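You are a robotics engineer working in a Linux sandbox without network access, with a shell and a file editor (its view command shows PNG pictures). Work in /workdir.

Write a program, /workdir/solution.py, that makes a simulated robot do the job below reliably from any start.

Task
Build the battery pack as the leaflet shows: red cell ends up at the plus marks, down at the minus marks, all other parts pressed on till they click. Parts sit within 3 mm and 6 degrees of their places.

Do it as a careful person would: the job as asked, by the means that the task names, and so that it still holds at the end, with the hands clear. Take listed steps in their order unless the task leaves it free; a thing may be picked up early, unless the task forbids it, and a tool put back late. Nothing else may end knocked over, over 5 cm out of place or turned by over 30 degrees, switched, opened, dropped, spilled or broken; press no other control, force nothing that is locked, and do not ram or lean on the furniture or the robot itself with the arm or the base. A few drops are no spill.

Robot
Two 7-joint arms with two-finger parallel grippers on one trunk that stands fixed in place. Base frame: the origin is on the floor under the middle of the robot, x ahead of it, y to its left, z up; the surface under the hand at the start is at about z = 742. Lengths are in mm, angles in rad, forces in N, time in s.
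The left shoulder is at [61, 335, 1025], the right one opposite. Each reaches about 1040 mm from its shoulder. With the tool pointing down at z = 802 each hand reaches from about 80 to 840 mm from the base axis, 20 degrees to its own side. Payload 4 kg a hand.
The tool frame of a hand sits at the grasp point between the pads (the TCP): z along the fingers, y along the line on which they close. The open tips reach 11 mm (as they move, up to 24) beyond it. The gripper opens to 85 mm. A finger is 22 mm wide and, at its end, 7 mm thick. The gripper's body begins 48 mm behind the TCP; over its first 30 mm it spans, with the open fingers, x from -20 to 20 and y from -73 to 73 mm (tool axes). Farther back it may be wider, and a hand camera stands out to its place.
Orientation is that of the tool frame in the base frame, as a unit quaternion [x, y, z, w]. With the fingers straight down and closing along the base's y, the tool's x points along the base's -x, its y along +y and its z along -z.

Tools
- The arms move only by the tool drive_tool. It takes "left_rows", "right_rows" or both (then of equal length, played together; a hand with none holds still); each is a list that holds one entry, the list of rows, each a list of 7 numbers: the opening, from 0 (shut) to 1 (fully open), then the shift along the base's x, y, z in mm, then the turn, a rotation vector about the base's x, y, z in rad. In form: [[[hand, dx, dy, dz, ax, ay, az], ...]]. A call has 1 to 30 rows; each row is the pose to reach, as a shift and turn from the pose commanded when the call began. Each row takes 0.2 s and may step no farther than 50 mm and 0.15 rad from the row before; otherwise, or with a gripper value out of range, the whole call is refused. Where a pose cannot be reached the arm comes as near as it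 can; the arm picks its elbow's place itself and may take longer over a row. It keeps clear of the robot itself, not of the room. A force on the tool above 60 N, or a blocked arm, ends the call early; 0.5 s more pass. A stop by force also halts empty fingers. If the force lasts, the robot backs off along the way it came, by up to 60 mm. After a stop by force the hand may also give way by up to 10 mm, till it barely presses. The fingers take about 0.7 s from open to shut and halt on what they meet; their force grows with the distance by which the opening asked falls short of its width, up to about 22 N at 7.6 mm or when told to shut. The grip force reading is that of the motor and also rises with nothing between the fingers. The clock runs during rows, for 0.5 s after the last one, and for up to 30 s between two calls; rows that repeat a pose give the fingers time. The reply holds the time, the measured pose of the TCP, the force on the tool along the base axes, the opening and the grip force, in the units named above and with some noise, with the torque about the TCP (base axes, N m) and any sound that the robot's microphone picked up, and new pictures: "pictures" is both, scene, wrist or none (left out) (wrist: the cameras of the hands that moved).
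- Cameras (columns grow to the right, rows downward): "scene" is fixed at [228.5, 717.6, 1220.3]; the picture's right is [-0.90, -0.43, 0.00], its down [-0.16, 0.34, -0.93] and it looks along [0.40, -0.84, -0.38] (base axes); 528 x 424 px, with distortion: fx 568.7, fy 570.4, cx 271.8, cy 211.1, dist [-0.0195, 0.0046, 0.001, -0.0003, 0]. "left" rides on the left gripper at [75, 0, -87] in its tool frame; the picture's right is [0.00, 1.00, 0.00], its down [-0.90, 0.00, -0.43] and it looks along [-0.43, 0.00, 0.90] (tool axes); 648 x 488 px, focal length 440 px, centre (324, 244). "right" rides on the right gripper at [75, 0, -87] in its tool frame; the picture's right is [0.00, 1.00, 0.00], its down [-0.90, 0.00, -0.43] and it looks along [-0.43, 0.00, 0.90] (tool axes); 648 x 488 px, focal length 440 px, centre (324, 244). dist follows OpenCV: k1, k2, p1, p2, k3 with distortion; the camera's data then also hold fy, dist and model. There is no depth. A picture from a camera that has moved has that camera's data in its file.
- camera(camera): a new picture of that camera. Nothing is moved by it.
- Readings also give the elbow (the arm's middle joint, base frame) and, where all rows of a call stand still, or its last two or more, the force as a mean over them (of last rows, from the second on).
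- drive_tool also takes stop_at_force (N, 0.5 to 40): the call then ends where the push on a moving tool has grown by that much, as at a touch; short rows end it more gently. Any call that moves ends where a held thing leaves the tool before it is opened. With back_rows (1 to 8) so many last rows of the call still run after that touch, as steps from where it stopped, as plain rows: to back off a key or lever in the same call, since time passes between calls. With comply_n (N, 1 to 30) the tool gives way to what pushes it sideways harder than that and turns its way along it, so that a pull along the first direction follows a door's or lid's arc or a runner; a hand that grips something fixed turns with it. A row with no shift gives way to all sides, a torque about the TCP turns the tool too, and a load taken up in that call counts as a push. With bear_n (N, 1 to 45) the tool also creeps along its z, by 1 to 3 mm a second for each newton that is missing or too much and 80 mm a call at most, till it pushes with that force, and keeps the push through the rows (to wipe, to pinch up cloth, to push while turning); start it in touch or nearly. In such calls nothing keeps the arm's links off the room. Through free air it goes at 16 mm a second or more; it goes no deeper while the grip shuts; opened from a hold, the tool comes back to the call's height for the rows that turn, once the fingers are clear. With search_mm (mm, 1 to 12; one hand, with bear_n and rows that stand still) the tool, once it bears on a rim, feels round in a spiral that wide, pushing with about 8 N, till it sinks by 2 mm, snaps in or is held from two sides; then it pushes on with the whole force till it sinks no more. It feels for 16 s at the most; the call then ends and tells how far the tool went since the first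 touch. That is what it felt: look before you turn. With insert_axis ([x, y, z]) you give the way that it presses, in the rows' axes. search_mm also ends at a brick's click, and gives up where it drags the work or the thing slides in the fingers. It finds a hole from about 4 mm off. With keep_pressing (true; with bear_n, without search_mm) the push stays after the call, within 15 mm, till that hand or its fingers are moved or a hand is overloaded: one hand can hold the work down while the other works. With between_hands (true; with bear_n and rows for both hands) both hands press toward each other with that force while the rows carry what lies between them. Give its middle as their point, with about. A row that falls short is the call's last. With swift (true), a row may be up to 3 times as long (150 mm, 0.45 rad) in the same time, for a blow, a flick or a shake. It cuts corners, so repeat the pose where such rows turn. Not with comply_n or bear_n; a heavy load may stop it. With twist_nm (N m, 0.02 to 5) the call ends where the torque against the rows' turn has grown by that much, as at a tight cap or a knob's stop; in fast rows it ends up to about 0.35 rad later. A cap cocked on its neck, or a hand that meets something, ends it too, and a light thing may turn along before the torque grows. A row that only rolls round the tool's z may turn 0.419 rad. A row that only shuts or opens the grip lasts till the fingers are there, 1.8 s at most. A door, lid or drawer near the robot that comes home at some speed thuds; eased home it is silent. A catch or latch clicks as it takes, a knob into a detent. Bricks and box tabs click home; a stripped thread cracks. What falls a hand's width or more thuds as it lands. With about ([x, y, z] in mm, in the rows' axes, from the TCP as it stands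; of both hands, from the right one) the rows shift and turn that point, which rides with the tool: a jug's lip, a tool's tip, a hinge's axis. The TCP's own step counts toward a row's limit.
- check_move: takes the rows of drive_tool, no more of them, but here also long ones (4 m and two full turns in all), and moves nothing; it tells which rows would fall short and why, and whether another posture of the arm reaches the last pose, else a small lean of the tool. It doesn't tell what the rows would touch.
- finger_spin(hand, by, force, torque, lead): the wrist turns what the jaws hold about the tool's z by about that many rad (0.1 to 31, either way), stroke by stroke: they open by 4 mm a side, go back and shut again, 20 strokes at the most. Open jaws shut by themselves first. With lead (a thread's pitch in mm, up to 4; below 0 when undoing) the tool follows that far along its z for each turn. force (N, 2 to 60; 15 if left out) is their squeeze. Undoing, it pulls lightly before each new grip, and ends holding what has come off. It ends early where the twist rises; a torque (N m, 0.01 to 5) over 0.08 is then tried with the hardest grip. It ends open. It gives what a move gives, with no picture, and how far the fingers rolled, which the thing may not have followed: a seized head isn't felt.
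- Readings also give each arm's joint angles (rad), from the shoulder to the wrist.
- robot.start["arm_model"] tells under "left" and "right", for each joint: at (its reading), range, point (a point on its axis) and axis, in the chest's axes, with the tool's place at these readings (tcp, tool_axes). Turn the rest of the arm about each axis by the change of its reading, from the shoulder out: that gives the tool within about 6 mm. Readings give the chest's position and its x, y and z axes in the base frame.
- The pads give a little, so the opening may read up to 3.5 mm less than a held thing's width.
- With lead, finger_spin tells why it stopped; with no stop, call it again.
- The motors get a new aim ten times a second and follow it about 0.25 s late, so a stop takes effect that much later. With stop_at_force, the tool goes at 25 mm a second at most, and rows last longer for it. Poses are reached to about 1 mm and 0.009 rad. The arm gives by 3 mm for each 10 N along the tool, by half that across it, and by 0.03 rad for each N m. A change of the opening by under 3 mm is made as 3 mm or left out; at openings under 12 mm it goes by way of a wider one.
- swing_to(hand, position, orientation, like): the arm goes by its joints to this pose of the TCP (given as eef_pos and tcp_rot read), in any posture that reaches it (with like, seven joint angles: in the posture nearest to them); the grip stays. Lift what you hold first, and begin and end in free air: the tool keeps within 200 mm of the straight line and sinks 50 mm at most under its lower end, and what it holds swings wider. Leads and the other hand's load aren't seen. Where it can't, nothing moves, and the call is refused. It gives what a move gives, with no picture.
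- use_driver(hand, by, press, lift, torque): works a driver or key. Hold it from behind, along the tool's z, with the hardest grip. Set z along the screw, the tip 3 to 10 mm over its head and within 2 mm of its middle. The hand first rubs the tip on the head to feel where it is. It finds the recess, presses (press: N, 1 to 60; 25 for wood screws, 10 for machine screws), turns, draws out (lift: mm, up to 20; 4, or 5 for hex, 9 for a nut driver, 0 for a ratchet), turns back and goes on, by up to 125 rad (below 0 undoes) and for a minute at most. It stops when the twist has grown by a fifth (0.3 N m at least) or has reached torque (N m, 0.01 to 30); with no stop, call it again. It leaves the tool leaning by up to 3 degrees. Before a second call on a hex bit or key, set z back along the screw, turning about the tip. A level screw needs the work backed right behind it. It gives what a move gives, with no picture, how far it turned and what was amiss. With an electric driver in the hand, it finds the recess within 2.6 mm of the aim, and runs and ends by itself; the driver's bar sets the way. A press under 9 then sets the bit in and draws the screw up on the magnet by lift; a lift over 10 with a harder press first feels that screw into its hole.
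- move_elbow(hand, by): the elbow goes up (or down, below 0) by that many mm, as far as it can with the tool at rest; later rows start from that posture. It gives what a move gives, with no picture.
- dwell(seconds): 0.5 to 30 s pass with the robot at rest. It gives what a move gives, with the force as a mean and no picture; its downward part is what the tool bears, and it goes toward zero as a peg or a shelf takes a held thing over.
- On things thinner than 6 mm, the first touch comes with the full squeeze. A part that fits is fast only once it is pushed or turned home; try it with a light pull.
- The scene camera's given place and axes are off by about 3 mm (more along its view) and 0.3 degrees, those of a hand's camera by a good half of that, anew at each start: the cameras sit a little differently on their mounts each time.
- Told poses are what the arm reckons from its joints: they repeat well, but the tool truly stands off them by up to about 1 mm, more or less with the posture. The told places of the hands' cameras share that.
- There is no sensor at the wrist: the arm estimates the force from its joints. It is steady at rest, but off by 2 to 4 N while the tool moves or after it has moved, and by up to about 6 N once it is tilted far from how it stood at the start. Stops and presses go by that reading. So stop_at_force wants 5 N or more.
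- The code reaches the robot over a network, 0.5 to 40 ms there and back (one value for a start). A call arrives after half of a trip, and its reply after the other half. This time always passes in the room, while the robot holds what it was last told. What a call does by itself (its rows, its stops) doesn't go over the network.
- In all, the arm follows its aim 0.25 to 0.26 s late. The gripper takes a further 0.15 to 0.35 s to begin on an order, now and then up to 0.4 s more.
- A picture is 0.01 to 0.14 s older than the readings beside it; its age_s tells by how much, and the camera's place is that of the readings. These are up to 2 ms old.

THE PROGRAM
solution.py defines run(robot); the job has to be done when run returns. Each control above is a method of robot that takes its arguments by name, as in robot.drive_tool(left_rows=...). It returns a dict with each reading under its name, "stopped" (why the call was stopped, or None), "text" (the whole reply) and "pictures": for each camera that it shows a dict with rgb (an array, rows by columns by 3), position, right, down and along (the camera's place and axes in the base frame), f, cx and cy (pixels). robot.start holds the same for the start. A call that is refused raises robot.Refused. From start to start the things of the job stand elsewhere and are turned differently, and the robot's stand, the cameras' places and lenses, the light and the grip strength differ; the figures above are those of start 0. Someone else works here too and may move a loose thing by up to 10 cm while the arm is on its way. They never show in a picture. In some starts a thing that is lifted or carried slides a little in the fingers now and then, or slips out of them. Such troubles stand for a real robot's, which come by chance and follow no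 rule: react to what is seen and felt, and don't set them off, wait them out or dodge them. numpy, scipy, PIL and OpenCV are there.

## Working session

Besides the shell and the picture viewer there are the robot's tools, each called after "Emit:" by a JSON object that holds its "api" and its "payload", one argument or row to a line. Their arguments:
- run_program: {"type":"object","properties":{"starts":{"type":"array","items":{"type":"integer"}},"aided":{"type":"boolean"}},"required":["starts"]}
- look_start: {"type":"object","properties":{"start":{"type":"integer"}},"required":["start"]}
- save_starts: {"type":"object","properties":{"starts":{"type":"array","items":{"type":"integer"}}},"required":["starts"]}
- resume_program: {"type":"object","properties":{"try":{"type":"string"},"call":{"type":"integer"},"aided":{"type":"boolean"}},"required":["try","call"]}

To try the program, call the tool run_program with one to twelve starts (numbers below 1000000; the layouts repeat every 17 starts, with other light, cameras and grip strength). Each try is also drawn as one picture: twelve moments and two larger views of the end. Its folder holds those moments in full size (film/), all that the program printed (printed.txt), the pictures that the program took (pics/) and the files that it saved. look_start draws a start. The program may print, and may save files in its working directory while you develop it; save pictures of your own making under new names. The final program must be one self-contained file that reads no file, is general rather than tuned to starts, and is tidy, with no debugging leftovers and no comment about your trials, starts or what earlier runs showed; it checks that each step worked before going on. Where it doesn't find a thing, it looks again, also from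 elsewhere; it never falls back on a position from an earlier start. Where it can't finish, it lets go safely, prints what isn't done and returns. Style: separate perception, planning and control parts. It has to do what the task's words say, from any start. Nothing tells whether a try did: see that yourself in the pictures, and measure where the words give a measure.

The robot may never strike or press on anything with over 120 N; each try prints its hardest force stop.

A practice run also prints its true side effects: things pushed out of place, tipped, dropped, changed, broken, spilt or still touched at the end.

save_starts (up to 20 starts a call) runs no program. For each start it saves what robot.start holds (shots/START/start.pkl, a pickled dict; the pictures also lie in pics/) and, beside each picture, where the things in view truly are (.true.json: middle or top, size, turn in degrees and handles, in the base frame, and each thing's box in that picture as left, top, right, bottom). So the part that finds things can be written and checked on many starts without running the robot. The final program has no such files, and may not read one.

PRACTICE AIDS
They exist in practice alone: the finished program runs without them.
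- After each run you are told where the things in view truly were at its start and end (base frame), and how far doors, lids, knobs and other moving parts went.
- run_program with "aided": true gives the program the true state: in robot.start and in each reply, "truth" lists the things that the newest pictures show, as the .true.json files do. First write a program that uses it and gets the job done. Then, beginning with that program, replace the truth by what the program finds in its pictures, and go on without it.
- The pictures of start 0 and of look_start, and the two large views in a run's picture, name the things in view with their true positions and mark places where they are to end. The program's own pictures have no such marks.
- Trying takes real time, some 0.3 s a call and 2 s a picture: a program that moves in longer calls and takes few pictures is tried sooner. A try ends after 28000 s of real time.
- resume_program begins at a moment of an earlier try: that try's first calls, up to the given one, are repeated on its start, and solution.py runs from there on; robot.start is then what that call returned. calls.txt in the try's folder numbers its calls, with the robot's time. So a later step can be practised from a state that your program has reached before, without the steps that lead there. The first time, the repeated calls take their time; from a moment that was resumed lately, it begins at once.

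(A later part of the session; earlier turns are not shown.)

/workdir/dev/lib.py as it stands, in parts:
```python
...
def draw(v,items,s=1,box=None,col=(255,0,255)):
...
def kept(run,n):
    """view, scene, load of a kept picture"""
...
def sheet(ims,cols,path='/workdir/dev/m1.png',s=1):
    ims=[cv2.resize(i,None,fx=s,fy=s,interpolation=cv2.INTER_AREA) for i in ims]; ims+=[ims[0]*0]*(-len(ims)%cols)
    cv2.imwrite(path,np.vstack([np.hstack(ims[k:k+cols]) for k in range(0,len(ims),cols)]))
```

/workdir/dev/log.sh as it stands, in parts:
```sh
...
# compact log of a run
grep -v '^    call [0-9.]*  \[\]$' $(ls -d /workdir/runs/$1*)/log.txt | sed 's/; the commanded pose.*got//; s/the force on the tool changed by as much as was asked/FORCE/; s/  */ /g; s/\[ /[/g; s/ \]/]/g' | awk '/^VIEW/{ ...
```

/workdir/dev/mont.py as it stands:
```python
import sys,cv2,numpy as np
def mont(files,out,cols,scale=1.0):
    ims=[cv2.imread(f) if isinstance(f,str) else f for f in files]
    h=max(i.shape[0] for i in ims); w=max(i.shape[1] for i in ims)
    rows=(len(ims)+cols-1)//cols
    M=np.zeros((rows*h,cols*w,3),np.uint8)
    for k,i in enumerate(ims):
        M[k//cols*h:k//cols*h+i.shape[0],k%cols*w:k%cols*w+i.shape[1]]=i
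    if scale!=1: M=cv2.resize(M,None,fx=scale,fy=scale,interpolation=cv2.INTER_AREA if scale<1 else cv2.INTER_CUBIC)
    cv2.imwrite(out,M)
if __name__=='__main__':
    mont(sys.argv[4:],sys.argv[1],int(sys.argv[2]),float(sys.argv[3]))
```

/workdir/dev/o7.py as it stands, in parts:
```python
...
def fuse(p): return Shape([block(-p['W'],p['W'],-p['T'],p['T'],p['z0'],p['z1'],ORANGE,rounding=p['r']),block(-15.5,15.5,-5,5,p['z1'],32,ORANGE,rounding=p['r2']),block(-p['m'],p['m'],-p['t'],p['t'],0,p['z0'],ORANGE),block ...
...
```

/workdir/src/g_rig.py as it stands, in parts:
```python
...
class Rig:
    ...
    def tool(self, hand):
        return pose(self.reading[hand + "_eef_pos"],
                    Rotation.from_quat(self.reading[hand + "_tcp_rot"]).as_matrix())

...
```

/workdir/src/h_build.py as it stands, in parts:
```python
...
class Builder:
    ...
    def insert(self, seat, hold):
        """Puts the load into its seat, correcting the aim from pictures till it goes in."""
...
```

```bash
cd /workdir
cat > dev/t.sh <<'E'
#!/bin/bash
# troubles of all tries of a run
for d in /workdir/runs/$1*; do echo "== $(basename $d) ended:$(grep -c ^ended $d/log.txt) takes:$(grep -c ^grip $d/log.txt)"
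awk '/^PLAN/{plan=$0} /^VIEW/{v=$2} /TROUBLE|REFUSED|^pressed|^found|^dig|thud|stopped/{ if($0~/stopped/ && $0~/changed by as much/ && $0!~/thud/) next; if(v==0 && $0~/^found|^dig/) next; print "  V" v, substr($0,1,130), ($0~/TROUBLE/? "<" substr(plan,6):"")}' $d/log.txt | sed 's/  */ /g; s/\[ /[/g' | uniq; done
E
chmod +x dev/t.sh; dev/t.sh 022
```

```text
== 022_start1 ended:16 takes:15
 V60 REFUSED [1.019 0.74 0.026 1.74 1.351 0.627 1.011] [-0. -0.2 -0. 1.86 -0. 1.48 1.92] 
== 022_start2 ended:18 takes:17
 V26 TROUBLE a cell with its red end down would not go in <a cell with its red end down [626. 124. 781.] right seats 5.9
 V63 TROUBLE the fuse has slid too far in the fingers <the fuse [444. -256. 745.] left seats 17.2
== 022_start3 ended:14 takes:16
== 022_start5 ended:14 takes:17
 V17 call 160.6 stopped in row 6 (left hand): the held thing left the tool; the commanded pose is now the measured one [] 
 V17 TROUBLE the cell slipped out of the hand <a cell with its red end down [593. 166. 781.] left seats 1.3
 V19 found cell [593. 167. 781.] up [-0. -0. -1.] 
 V48 TROUBLE the fingers missed the cap <the cap [510. -348. 756.] right seats 6.1
 V50 found cap [502. -291. 757.] up [0. 0. 1.] 
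== 022_start6 ended:18 takes:17
 V19 call 205.5 stopped (left hand): the held thing left the tool; the commanded pose is now the measured one ['heard: thud'] 
 V19 TROUBLE the cell slipped out of the hand <a cell with its red end down [608. 185. 781.] left seats 1.4
 V21 found cell [501. 74. 777.] up [0. -0. -1.] 
 V58 REFUSED [0.716 0.719 0.04 1.805 1.025 0.88 -2.299] [1.3 0.77 0. 1.4 0.87 1.23 0.97] 
 V63 TROUBLE the fuse would not go in <the fuse [568. -202. 747.] right seats 16.7
== 022_start8 ended:16 takes:19
 V15 REFUSED [0.443 0.979 0.009 0.824 0.073 1.159 -0.421] [1.31 0.9 0. 0.83 0.27 1.29 1.75] 
 V15 REFUSED [0.88 0.937 0.017 0.831 0.155 1.222 0.667] [1.31 0.9 0. 0.83 0.27 1.29 1.75] 
 V15 REFUSED [0.88 0.937 0.017 0.831 0.155 1.222 0.667] [1.09 0.92 0.01 0.83 0.21 1.26 1.21] 
 V15 REFUSED [0.981 0.93 -0.007 0.824 0.199 1.25 0.932] [1.09 0.92 0.01 0.83 0.21 1.26 1.21] 
 V15 TROUBLE the robot refused a move: it found no way there; nothing moved <a cell with its red end up [700. 48. 768.] left table 28.5
 V40 TROUBLE the fingers missed the link <a link [522. -438. 753.] right seats 0.0
 V42 found link [554. -389. 753.] up [-0. -0. 1.] 
 V68 pressed [5.1 0.2 1.8] [-0.3 -0.8 1. ] clicks 6 
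 V71 found fuse [573. -24. 758.] up [0. -0. 1.] 
 V71 TROUBLE no hand can bring it to its place <the fuse [360. 72. 745.] left seats 17.9
```

```bash
cd /workdir && sh() { awk -v a=$2 -v b=$3 '/^VIEW/{v=$2} v>=a && v<=b' runs/022_start$1/log.txt | grep -v '^    call [0-9.]*  \[\]$' | sed 's/; the commanded pose.*got//; s/the force on the tool changed by as much as was asked/FORCE/; s/  */ /g; s/\[ /[/g' | awk '/^VIEW/{printf "V%s ",$2; next}{print}' | cut -c1-130; }; declare -f sh > dev/sh.sh; echo "--8"; sh 8 65 71; echo "--6"; sh 6 58 70; echo "--2"; sh 2 21 26; sh 2 61 63
```

```text
--8
V65 track fuse [-2.7 0.3 -0. ] [0. 0. 0.2] found 0.88 len 332
grip 28.8 servo [-0.1 -0. 0.4] [-2.2 -2. 0.4]
V66 in hand fuse [-2. 0.2 0.8] [0.1 3.1 -0. ] found 0.80 len 450
track base [1.1 1. -0.3] [0.9 0.2 -0.5] found 0.47 len 2640
V67 in hand fuse [1.7 0.2 -2.4] [0.1 3.7 -0.1] found 0.85 len 458
track base [1.6 0.4 0.1] [0.1 0. 1.1] found 0.53 len 1840
lag [-0.1 -0.1] now [-0.2 0.3 12.9]
 call 697.5 stopped in row 10 (left hand): FORCE []
ended [-1.3 -0.2 9.4] [-2.2 0.9 0.2] clicks 6
V68 in hand fuse [-0.1 -0.1 1. ] [0. 3.3 -0. ] found 0.63 len 457
track base [-1.4 0.6 -0.4] [-0.2 -0. -0.2] found 0.44 len 1865
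lag [-0.2 -0.2] now [-0.7 0. 13.5]
 call 703.6 stopped in row 14 (left hand): FORCE []
ended [0.4 -1. 6. ] [2.4 0.4 0.5] clicks 6
 call 707.9 stopped in row 19 (left hand): FORCE []
pushed [1.6 -0.9 2.4] [1.3 0.5 -0.9] clicks 6
 call 727.9 stopped in row 27 (left hand): FORCE []
pressed [5.1 0.2 1.8] [-0.3 -0.8 1. ] clicks 6
V69 track base [-2. -0.5 0.3] [0.1 -0.2 -0.6] found 0.79 len 2165
confirm fuse [0.2 -0. 0. ] [-0.5 1.4 -0.6] found 0.99 len 210
V70 V71 track base [-0.2 -0.7 0.2] [-0.2 0.3 0. ] found 0.82 len 5080
track rack [0. -1.3 0. ] [0.1 -0.3 -0. ] found 0.74 len 2898
found fuse [573. -24. 758.] up [0. -0. 1.]
TROUBLE no hand can bring it to its place
TROUBLE no hand can bring it to its place
TROUBLE no hand can bring it to its place
TROUBLE no hand can bring it to its place
TROUBLE no hand can bring it to its place
TROUBLE no hand can bring it to its place
TROUBLE no hand can bring it to its place
TROUBLE no hand can bring it to its place
TROUBLE no hand can bring it to its place
TROUBLE no hand can bring it to its place
TROUBLE no hand can bring it to its place
TROUBLE no hand can bring it to its place
--6
V58 track fuse [-1.2 2.1 -0. ] [0. 0. 0.] found 0.99 len 336
grip 30.8 servo [-0.3 0.2 -0.4] [0.7 0.4 0.1]
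REFUSED [0.716 0.719 0.04 1.805 1.025 0.88 -2.299] [1.3 0.77 0. 1.4 0.87 1.23 0.97]
V59 in hand fuse [2.9 0.4 0.1] [0. 4.5 0. ] found 0.73 len 526
track base [3. -1.3 0.6] [1. 0.2 -0.1] found 0.64 len 2920
V60 in hand fuse [-0.1 0. 0.4] [0. -0.9 -0. ] found 0.74 len 522
track base [0.5 -0.8 -0.5] [-0.2 -0.4 -0.7] found 0.40 len 1920
lag [0.2 0.5] now [0.2 0.6 13. ]
 call 528.6 stopped in row 10 (right hand): FORCE []
ended [0.2 1.2 11.1] [0.2 1.7 1. ] clicks 6
V61 in hand fuse [0.9 -0.2 -1.9] [0.1 0.8 -0.1] found 0.65 len 535
track base [1.1 -0.6 0.2] [-0. 0. 0.5] found 0.54 len 1890
lag [0.2 0.5] now [-0.1 0.3 12.7]
 call 533.6 stopped in row 9 (right hand): FORCE []
ended [-0.4 1. 11.5] [-0.1 1. 1.8] clicks 6
V62 in hand fuse [0.1 -0.2 0.4] [0. 1.3 -0.1] found 0.73 len 540
track base [-1.3 0.9 -0.6] [-0.3 0.1 -0.1] found 0.38 len 1990
lag [-0.2 0.3] now [0.4 0.5 12.5]
 call 538.5 stopped in row 9 (right hand): FORCE []
ended [0.2 0.4 12.4] [-0.3 1.2 1.1] clicks 6
V63 in hand fuse [-1. 0.1 1.1] [0. -1.2 -0. ] found 0.73 len 523
track base [0.9 -0.5 0.5] [0.4 -0.2 -0.2] found 0.38 len 1890
lag [-0.3 0.3] now [0.1 0.4 12.9]
 call 543.5 stopped in row 9 (right hand): FORCE []
ended [-0.3 1. 11.2] [-0.1 2.7 1.4] clicks 6
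TROUBLE the fuse would not go in
V64 in hand fuse [-2.1 -1. 0.4] [0.1 -0.9 -0.1] found 0.76 len 525
 call 560.2 stopped in row 14 (right hand): FORCE []
set down [-0.1 -0.5 -0.7] [-1.1 2.8 0.1]
PLAN the fuse [624. 48. 747.] right seats 17.7
V65 track fuse [0.2 0.7 0.2] [0.1 -0. -0.2] found 0.98 len 394
grip 30.8 servo [0.2 0.2 0.5] [-0.5 1.8 -1.3]
V66 in hand fuse [0.9 -0.3 2.4] [0. 8.3 -0.1] found 0.97 len 397
track base [-3.4 1.9 -0.2] [-0.1 0.4 -0. ] found 0.67 len 2200
V67 in hand fuse [-3.8 0. -2.4] [0. -9.7 -0.1] found 0.97 len 316
track base [0.5 0.4 0.1] [-0.1 -0.2 -0.2] found 0.58 len 1645
lag [0.4 -0. ] now [1. 0.6 13.5]
lag [-0.6 -0.6] now [-0.6 -0.9 12.8]
lag [0. 0.3] now [0.1 0.8 13.2]
 call 598.5 stopped in row 13 (right hand): FORCE []
ended [-0.2 0.9 4.7] [0.9 2.4 2.2] clicks 6
 call 602.6 ['heard: snap']
no stop [-7.3 -3.3 29.3] [-0.1 1.3 17.1]
pushed [0.6 1.3 -0.5] [0.6 2.3 3.2] clicks 7
V68 track base [0.9 0.8 0.1] [0.4 -0. 0.2] found 0.71 len 2360
confirm fuse [-0.2 -0.7 -0.1] [0.3 0.9 -0.2] found 0.99 len 188
--2
V21 track cell [0.3 0.5 0.1] [0. 0. -0.7] found 0.94 len 271
grip 21.1 servo [0.6 0. 0.3] [-0.1 -0.5 2. ]
V22 in hand cell [0.4 0.6 -1. ] [0.1 0.2 -0. ] found 0.69 len 662
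track base [0.4 0. -0.1] [-0.3 0.1 -0.1] found 0.93 len 2495
V23 in hand cell [0.3 -0.1 -0.4] [-0. 0.1 0. ] found 0.73 len 388
track base [0.2 0.7 0.5] [-0. -0. 0.] found 0.89 len 3470
lag [0.6 -0.5] now [0.2 -0.2 20.5]
 call 215.8 stopped in row 10 (right hand): FORCE []
ended [0.6 0.1 18.1] [-0.3 -0.6 1.6] clicks 0
V24 in hand cell [0.3 0.1 -0.1] [0. -0.1 -0. ] found 0.76 len 399
track base [-0.2 -0. -0.1] [-0. 0. -0.] found 0.87 len 3450
lag [-0.3 -0.4] now [-0.5 -0.3 20. ]
 call 220.4 stopped in row 10 (right hand): FORCE []
ended [-0.2 0.1 18.3] [0.2 -0.2 1.3] clicks 0
V25 in hand cell [-0.1 -0.1 -0.2] [-0. -0.1 0. ] found 0.72 len 392
track base [0.2 0.1 0.1] [0. -0. 0.] found 0.89 len 3445
lag [0.5 -0.3] now [0.4 -0.2 19.9]
 call 225.0 stopped in row 10 (right hand): FORCE []
ended [0.7 0.2 18.7] [-0.1 0.4 1.6] clicks 0
V26 in hand cell [-0. 0.1 0. ] [0.1 -0.1 -0. ] found 0.74 len 396
track base [-0. -0.2 -0.1] [-0. -0. 0.] found 0.87 len 3480
lag [-0.4 0. ] now [-0.4 0.5 19.1]
 call 229.6 stopped in row 10 (right hand): FORCE []
ended [0.1 0.6 18.7] [0.1 0.2 2.8] clicks 0
TROUBLE a cell with its red end down would not go in
V61 in hand fuse [-1.2 0.6 -0.3] [-0. -0.3 0.1] found 0.89 len 479
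 call 572.3 stopped in row 10 (right hand): FORCE []
set down [-0.1 -0.4 0.3] [-0.4 0.5 1.6]
PLAN the fuse [444. -256. 745.] left seats 17.2
V62 track fuse [-0.6 0.1 -0. ] [-0. 0. 0.2] found 0.91 len 332
grip 30.1 servo [0.3 0.4 0.7] [-0.1 4.6 2.2]
V63 in hand fuse [-11.6 -0.2 13.3] [0. -11.9 -0. ] found 0.49 len 455
track base [3.5 1.7 0.5] [0.6 0.1 0.6] found 0.47 len 2635
TROUBLE the fuse has slid too far in the fingers
```

```bash
cd /workdir && python - <<'E'
import sys; sys.path.insert(0,'/workdir/dev')
from lib import *
ims=[]
for r,k in (('022_start8',68),('022_start6',61),('022_start2',63),('022_start2',24)):
    v,sc,ld=kept(r,k); items=[sc.base.body]+([(ld[0].shape,v.tool@ld[1])] if ld else []); ims.append(draw(v,items))
sheet(ims,2)
E
```

```text
(no output)
```

View /workdir/dev/m1.png

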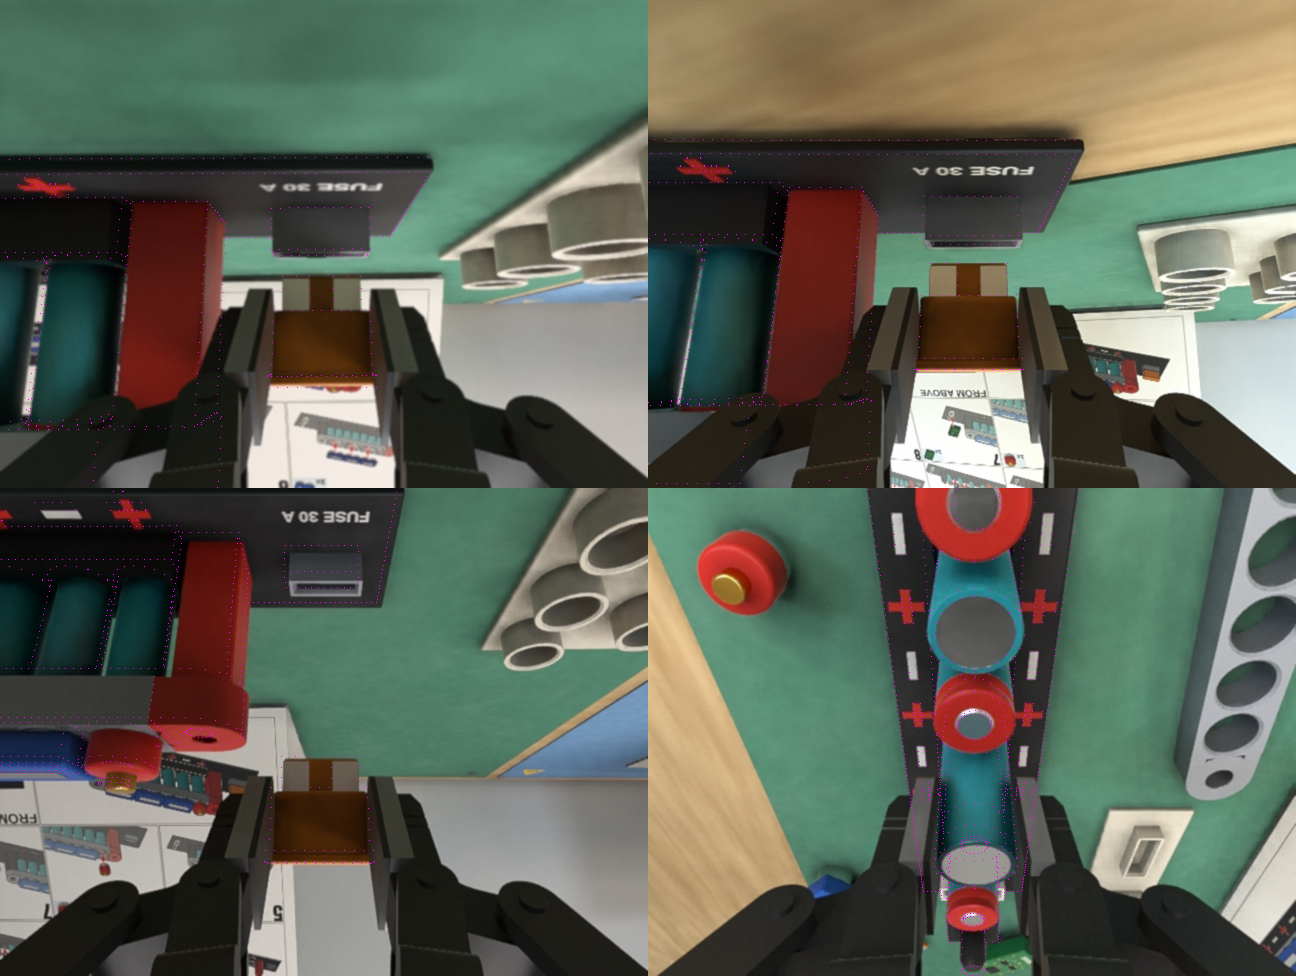

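```bash
cd /workdir && awk '$2>703 && $2<735' runs/022_start8/calls.txt | tr '\n' ';'; cat > solution.py <<'E'
import numpy as np, pickle
def run(robot):
    h='left' if robot.start['left_width']<20 else 'right'
    def show(tag,r):
        t=[(x['centre'],x['yaw'],x['tilt']) for x in r.get('truth') or [] if 'blade' in x['name'] or 'pack base' in x['name']]
        print(tag,r['time_s'],r[h+'_eef_pos'],r[h+'_tcp_rot'],r[h+'_contact_force'],r[h+'_moment'],(r['stopped'] or '')[:30],'snap' in r['text'],t)
    show(h,robot.start)
    for f in (10,20,28,36,44):
        r=robot.drive_tool(**{h+'_rows':[[[0,0,0,0,0,0,0]]*10]},bear_n=f,pictures='wrist'); show(f,r)
E
```

```text
315 703.6 s drive_tool;316 707.9 s drive_tool;317 709.3 s drive_tool;318 711.0 s drive_tool;319 712.5 s drive_tool;320 718.4 s swing_to;321 722.0 s drive_tool;322 727.9 s drive_tool;323 729.6 s drive_tool;324 731.3 s drive_tool;325 731.4 s camera;
```

Emit:
{"api": "resume_program", "payload": {
  "try": "022_start8",
  "call": 321,
  "aided": true
}}

```text
start 8: the program ran to its end; ended at 736 s after 5 calls; force stops 0; side effects: pack fuse is still touched; picture: runs/023_start8/film.png
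truly, at the start (base frame, mm): battery pack base middle [568.0, -172.0, 783.0], turned -90.0 degrees; teal battery cell middle [496.0, 7.0, 777.0], turned -129.0 degrees; teal battery cell middle [561.0, 64.0, 781.0], turned -92.0 degrees; teal battery cell middle [601.0, 63.0, 781.0], turned -92.0 degrees; teal battery cell middle [700.0, 47.0, 766.0], turned -125.0 degrees; teal battery cell middle [543.0, 113.0, 781.0], turned -92.0 degrees; teal battery cell middle [583.0, 111.0, 781.0], turned -92.0 degrees; teal battery cell middle [713.0, 105.0, 752.0], turned 85.0 degrees; upper cell holder middle [371.0, -83.0, 750.0], turned -4.0 degrees; blue cell link middle [682.0, -496.0, 753.0], turned 24.0 degrees; blue cell link middle [404.0, -212.0, 751.0], turned -168.0 degrees; blue cell link middle [521.0, -438.0, 753.0], turned 57.0 degrees; red terminal cap middle [411.0, -384.0, 754.0], turned -4.0 degrees; green protection module middle [637.0, -428.0, 752.0], turned 47.0 degrees; orange blade fuse middle [496.0, -359.0, 747.0], turned -50.0 degrees; cell rack middle [582.0, 87.0, 752.0], turned -2.0 degrees
truly, at the end (base frame, mm): battery pack base middle [570.0, -173.0, 783.0], turned -90.0 degrees; teal battery cell middle [570.0, -93.0, 782.0], turned -71.0 degrees; teal battery cell middle [570.0, -146.0, 782.0], turned -108.0 degrees; teal battery cell middle [570.0, -172.0, 782.0], turned -99.0 degrees; teal battery cell middle [569.0, -250.0, 782.0], turned -162.0 degrees; teal battery cell middle [570.0, -119.0, 782.0], turned -145.0 degrees; teal battery cell middle [569.0, -224.0, 782.0], turned -118.0 degrees; teal battery cell middle [569.0, -198.0, 782.0], turned -56.0 degrees; upper cell holder middle [570.0, -172.0, 818.0], turned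 -90.0 degrees; blue cell link middle [569.0, -237.0, 829.0], turned 90.0 degrees; blue cell link middle [570.0, -185.0, 829.0], turned -90.0 degrees; blue cell link middle [570.0, -133.0, 829.0], turned 90.0 degrees; red terminal cap middle [570.0, -94.0, 833.0], turned 28.0 degrees; green protection module middle [569.0, -330.0, 763.0], turned -90.0 degrees; orange blade fuse middle [572.0, -22.0, 766.0], turned 90.0 degrees; cell rack middle [582.0, 87.0, 752.0], turned -2.0 degrees
left 723.1 [569.6, -20.0, 819.9] [0.797, -0.604, -0.003, -0.001] [-0.1, -1.0, -0.3] [0.09, 0.2, -0.03]  False [([570.0, -172.0, 783.0], -90.0, 0), ([569.0, -21.0, 767.0], 90.0, 3)]
10 725.6 [571.7, -20.1, 806.2] [0.797, -0.604, 0.0, -0.002] [-1.0, 1.1, 9.7] [0.07, 0.16, -0.05]  False [([570.0, -172.0, 783.0], -90.0, 0), ([570.0, -21.0, 766.0], 90.0, 2)]
20 728.2 [572.6, -20.1, 805.9] [0.797, -0.604, 0.001, -0.004] [-2.9, 3.3, 20.0] [0.1, 0.24, -0.11]  False [([570.0, -172.0, 783.0], -90.0, 0), ([571.0, -21.0, 766.0], 90.0, 3)]
28 730.7 [573.1, -20.1, 805.7] [0.797, -0.604, 0.002, -0.005] [-3.9, 4.9, 28.3] [0.21, 0.31, -0.11]  False [([570.0, -172.0, 783.0], -90.0, 0), ([571.0, -21.0, 766.0], 90.0, 4)]
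36 733.2 [574.3, -20.5, 805.8] [0.797, -0.604, 0.001, -0.006] [-6.3, 6.8, 37.0] [0.36, 0.4, -0.13]  False [([570.0, -172.0, 783.0], -90.0, 0), ([572.0, -22.0, 766.0], 90.0, 6)]
44 735.8 [575.3, -20.6, 805.4] [0.797, -0.604, 0.003, -0.007] [-6.8, 8.0, 43.6] [0.45, 0.44, -0.14]  False [([570.0, -173.0, 783.0], -90.0, 0), ([572.0, -22.0, 766.0], 90.0, 7)]
```

```bash
cd /workdir && cat > solution.py <<'E'
import numpy as np, pickle
def run(robot):
    h='left'
    def show(tag,r):
        t=[(x['centre'],x['tilt']) for x in r.get('truth') or [] if 'blade' in x['name']]
        print(tag,r[h+'_eef_pos'],r[h+'_contact_force'],(r['stopped'] or '')[:30],'snap' in r['text'],t)
    r=robot.start; target=np.array([568.8,-20.6]); tot=np.zeros(3)
    for k in range(13):
        F=np.array(r[h+'_contact_force']); e=target-np.array(r[h+'_eef_pos'][:2])
        d=np.r_[0.8*e+0.1*F[:2],-10 if k==0 else -2.5]; tot+=d
        r=robot.drive_tool(**{h+'_rows':[[[0,*d.tolist(),0,0,0]]*2]},pictures='wrist'); show(tot.round(1),r)
        if 'snap' in r['text'] or F[2]>40: break
E
```

```text
(no output)
```

Emit:
{"api": "resume_program", "payload": {
  "try": "022_start8",
  "call": 321,
  "aided": true
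}}

```text
start 8: the program ran to its end; ended at 735 s after 13 calls; force stops 0; side effects: pack fuse is still touched; picture: runs/024_start8/film.png
truly, at the start (base frame, mm): battery pack base middle [568.0, -172.0, 783.0], turned -90.0 degrees; teal battery cell middle [496.0, 7.0, 777.0], turned -129.0 degrees; teal battery cell middle [561.0, 64.0, 781.0], turned -92.0 degrees; teal battery cell middle [601.0, 63.0, 781.0], turned -92.0 degrees; teal battery cell middle [700.0, 47.0, 766.0], turned -125.0 degrees; teal battery cell middle [543.0, 113.0, 781.0], turned -92.0 degrees; teal battery cell middle [583.0, 111.0, 781.0], turned -92.0 degrees; teal battery cell middle [713.0, 105.0, 752.0], turned 85.0 degrees; upper cell holder middle [371.0, -83.0, 750.0], turned -4.0 degrees; blue cell link middle [682.0, -496.0, 753.0], turned 24.0 degrees; blue cell link middle [404.0, -212.0, 751.0], turned -168.0 degrees; blue cell link middle [521.0, -438.0, 753.0], turned 57.0 degrees; red terminal cap middle [411.0, -384.0, 754.0], turned -4.0 degrees; green protection module middle [637.0, -428.0, 752.0], turned 47.0 degrees; orange blade fuse middle [496.0, -359.0, 747.0], turned -50.0 degrees; cell rack middle [582.0, 87.0, 752.0], turned -2.0 degrees
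truly, at the end (base frame, mm): battery pack base middle [570.0, -172.0, 783.0], turned -90.0 degrees; teal battery cell middle [570.0, -93.0, 782.0], turned -71.0 degrees; teal battery cell middle [570.0, -145.0, 782.0], turned -108.0 degrees; teal battery cell middle [570.0, -172.0, 782.0], turned -99.0 degrees; teal battery cell middle [569.0, -250.0, 782.0], turned -162.0 degrees; teal battery cell middle [569.0, -119.0, 782.0], turned -144.0 degrees; teal battery cell middle [569.0, -224.0, 782.0], turned -118.0 degrees; teal battery cell middle [569.0, -197.0, 782.0], turned -56.0 degrees; upper cell holder middle [570.0, -171.0, 818.0], turned -90.0 degrees; blue cell link middle [569.0, -236.0, 829.0], turned 90.0 degrees; blue cell link middle [570.0, -184.0, 829.0], turned -90.0 degrees; blue cell link middle [570.0, -132.0, 829.0], turned 90.0 degrees; red terminal cap middle [570.0, -93.0, 833.0], turned 28.0 degrees; green protection module middle [570.0, -329.0, 763.0], turned -90.0 degrees; cell rack middle [582.0, 87.0, 752.0], turned -2.0 degrees; white spacer bar middle [533.0, 236.0, 754.0], turned -93.0 degrees
[ -0.7  -0.6 -10. ] [568.8, -20.8, 809.5] [0.4, -0.9, 1.0]  False [([569.0, -21.0, 767.0], 3)]
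[ -0.6  -0.5 -12.5] [568.7, -20.4, 807.4] [0.3, -0.4, 1.4]  False [([569.0, -21.0, 767.0], 3)]
[ -0.5  -0.7 -15. ] [569.6, -20.9, 807.1] [0.0, -0.2, 4.0]  False [([570.0, -21.0, 767.0], 1)]
[ -1.1  -0.5 -17.5] [570.0, -20.9, 807.0] [-0.3, 0.7, 8.1]  False [([570.0, -21.0, 767.0], 1)]
[ -2.1  -0.2 -20. ] [569.7, -20.6, 806.2] [0.0, 0.6, 10.1]  False [([570.0, -21.0, 766.0], 1)]
[ -2.9  -0.1 -22.5] [569.7, -20.6, 806.1] [0.0, 1.8, 13.6]  False [([570.0, -21.0, 766.0], 0)]
[ -3.6   0.1 -25. ] [569.6, -20.5, 806.0] [0.2, 1.5, 16.1]  False [([570.0, -21.0, 766.0], 0)]
[ -4.2   0.1 -27.5] [569.7, -20.6, 805.8] [-0.4, 3.1, 20.5]  False [([570.0, -21.0, 766.0], 0)]
[ -5.    0.4 -30. ] [569.6, -20.6, 805.8] [-0.3, 2.7, 22.9]  False [([570.0, -21.0, 766.0], 0)]
[ -5.6   0.7 -32.5] [569.6, -20.6, 805.7] [-0.4, 2.5, 25.2]  False [([570.0, -21.0, 766.0], 0)]
[ -6.3   1.  -35. ] [569.6, -20.7, 805.6] [-0.8, 4.3, 29.6]  False [([570.0, -21.0, 766.0], 0)]
[ -7.    1.5 -37.5] [569.5, -20.6, 805.6] [-0.8, 4.1, 32.3]  False [([570.0, -21.0, 766.0], 0)]
[ -7.7   1.9 -40. ] [569.4, -20.6, 805.5] [-0.8, 3.9, 36.1]  False [([570.0, -22.0, 766.0], 0)]
```

```bash
cd /workdir && wc -l src/*.py && cat dev/make.sh
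```

```text
  203 src/a_head.py
  112 src/b_shapes.py
  340 src/c_vision.py
  334 src/d_scene.py
  158 src/e_arm.py
  256 src/f_plan.py
   70 src/g_rig.py
  351 src/h_build.py
 1824 total
#!/bin/bash
cd /workdir && cat src/[a-h]_*.py > solution.py && python -m py_compile solution.py && wc -l solution.py
```

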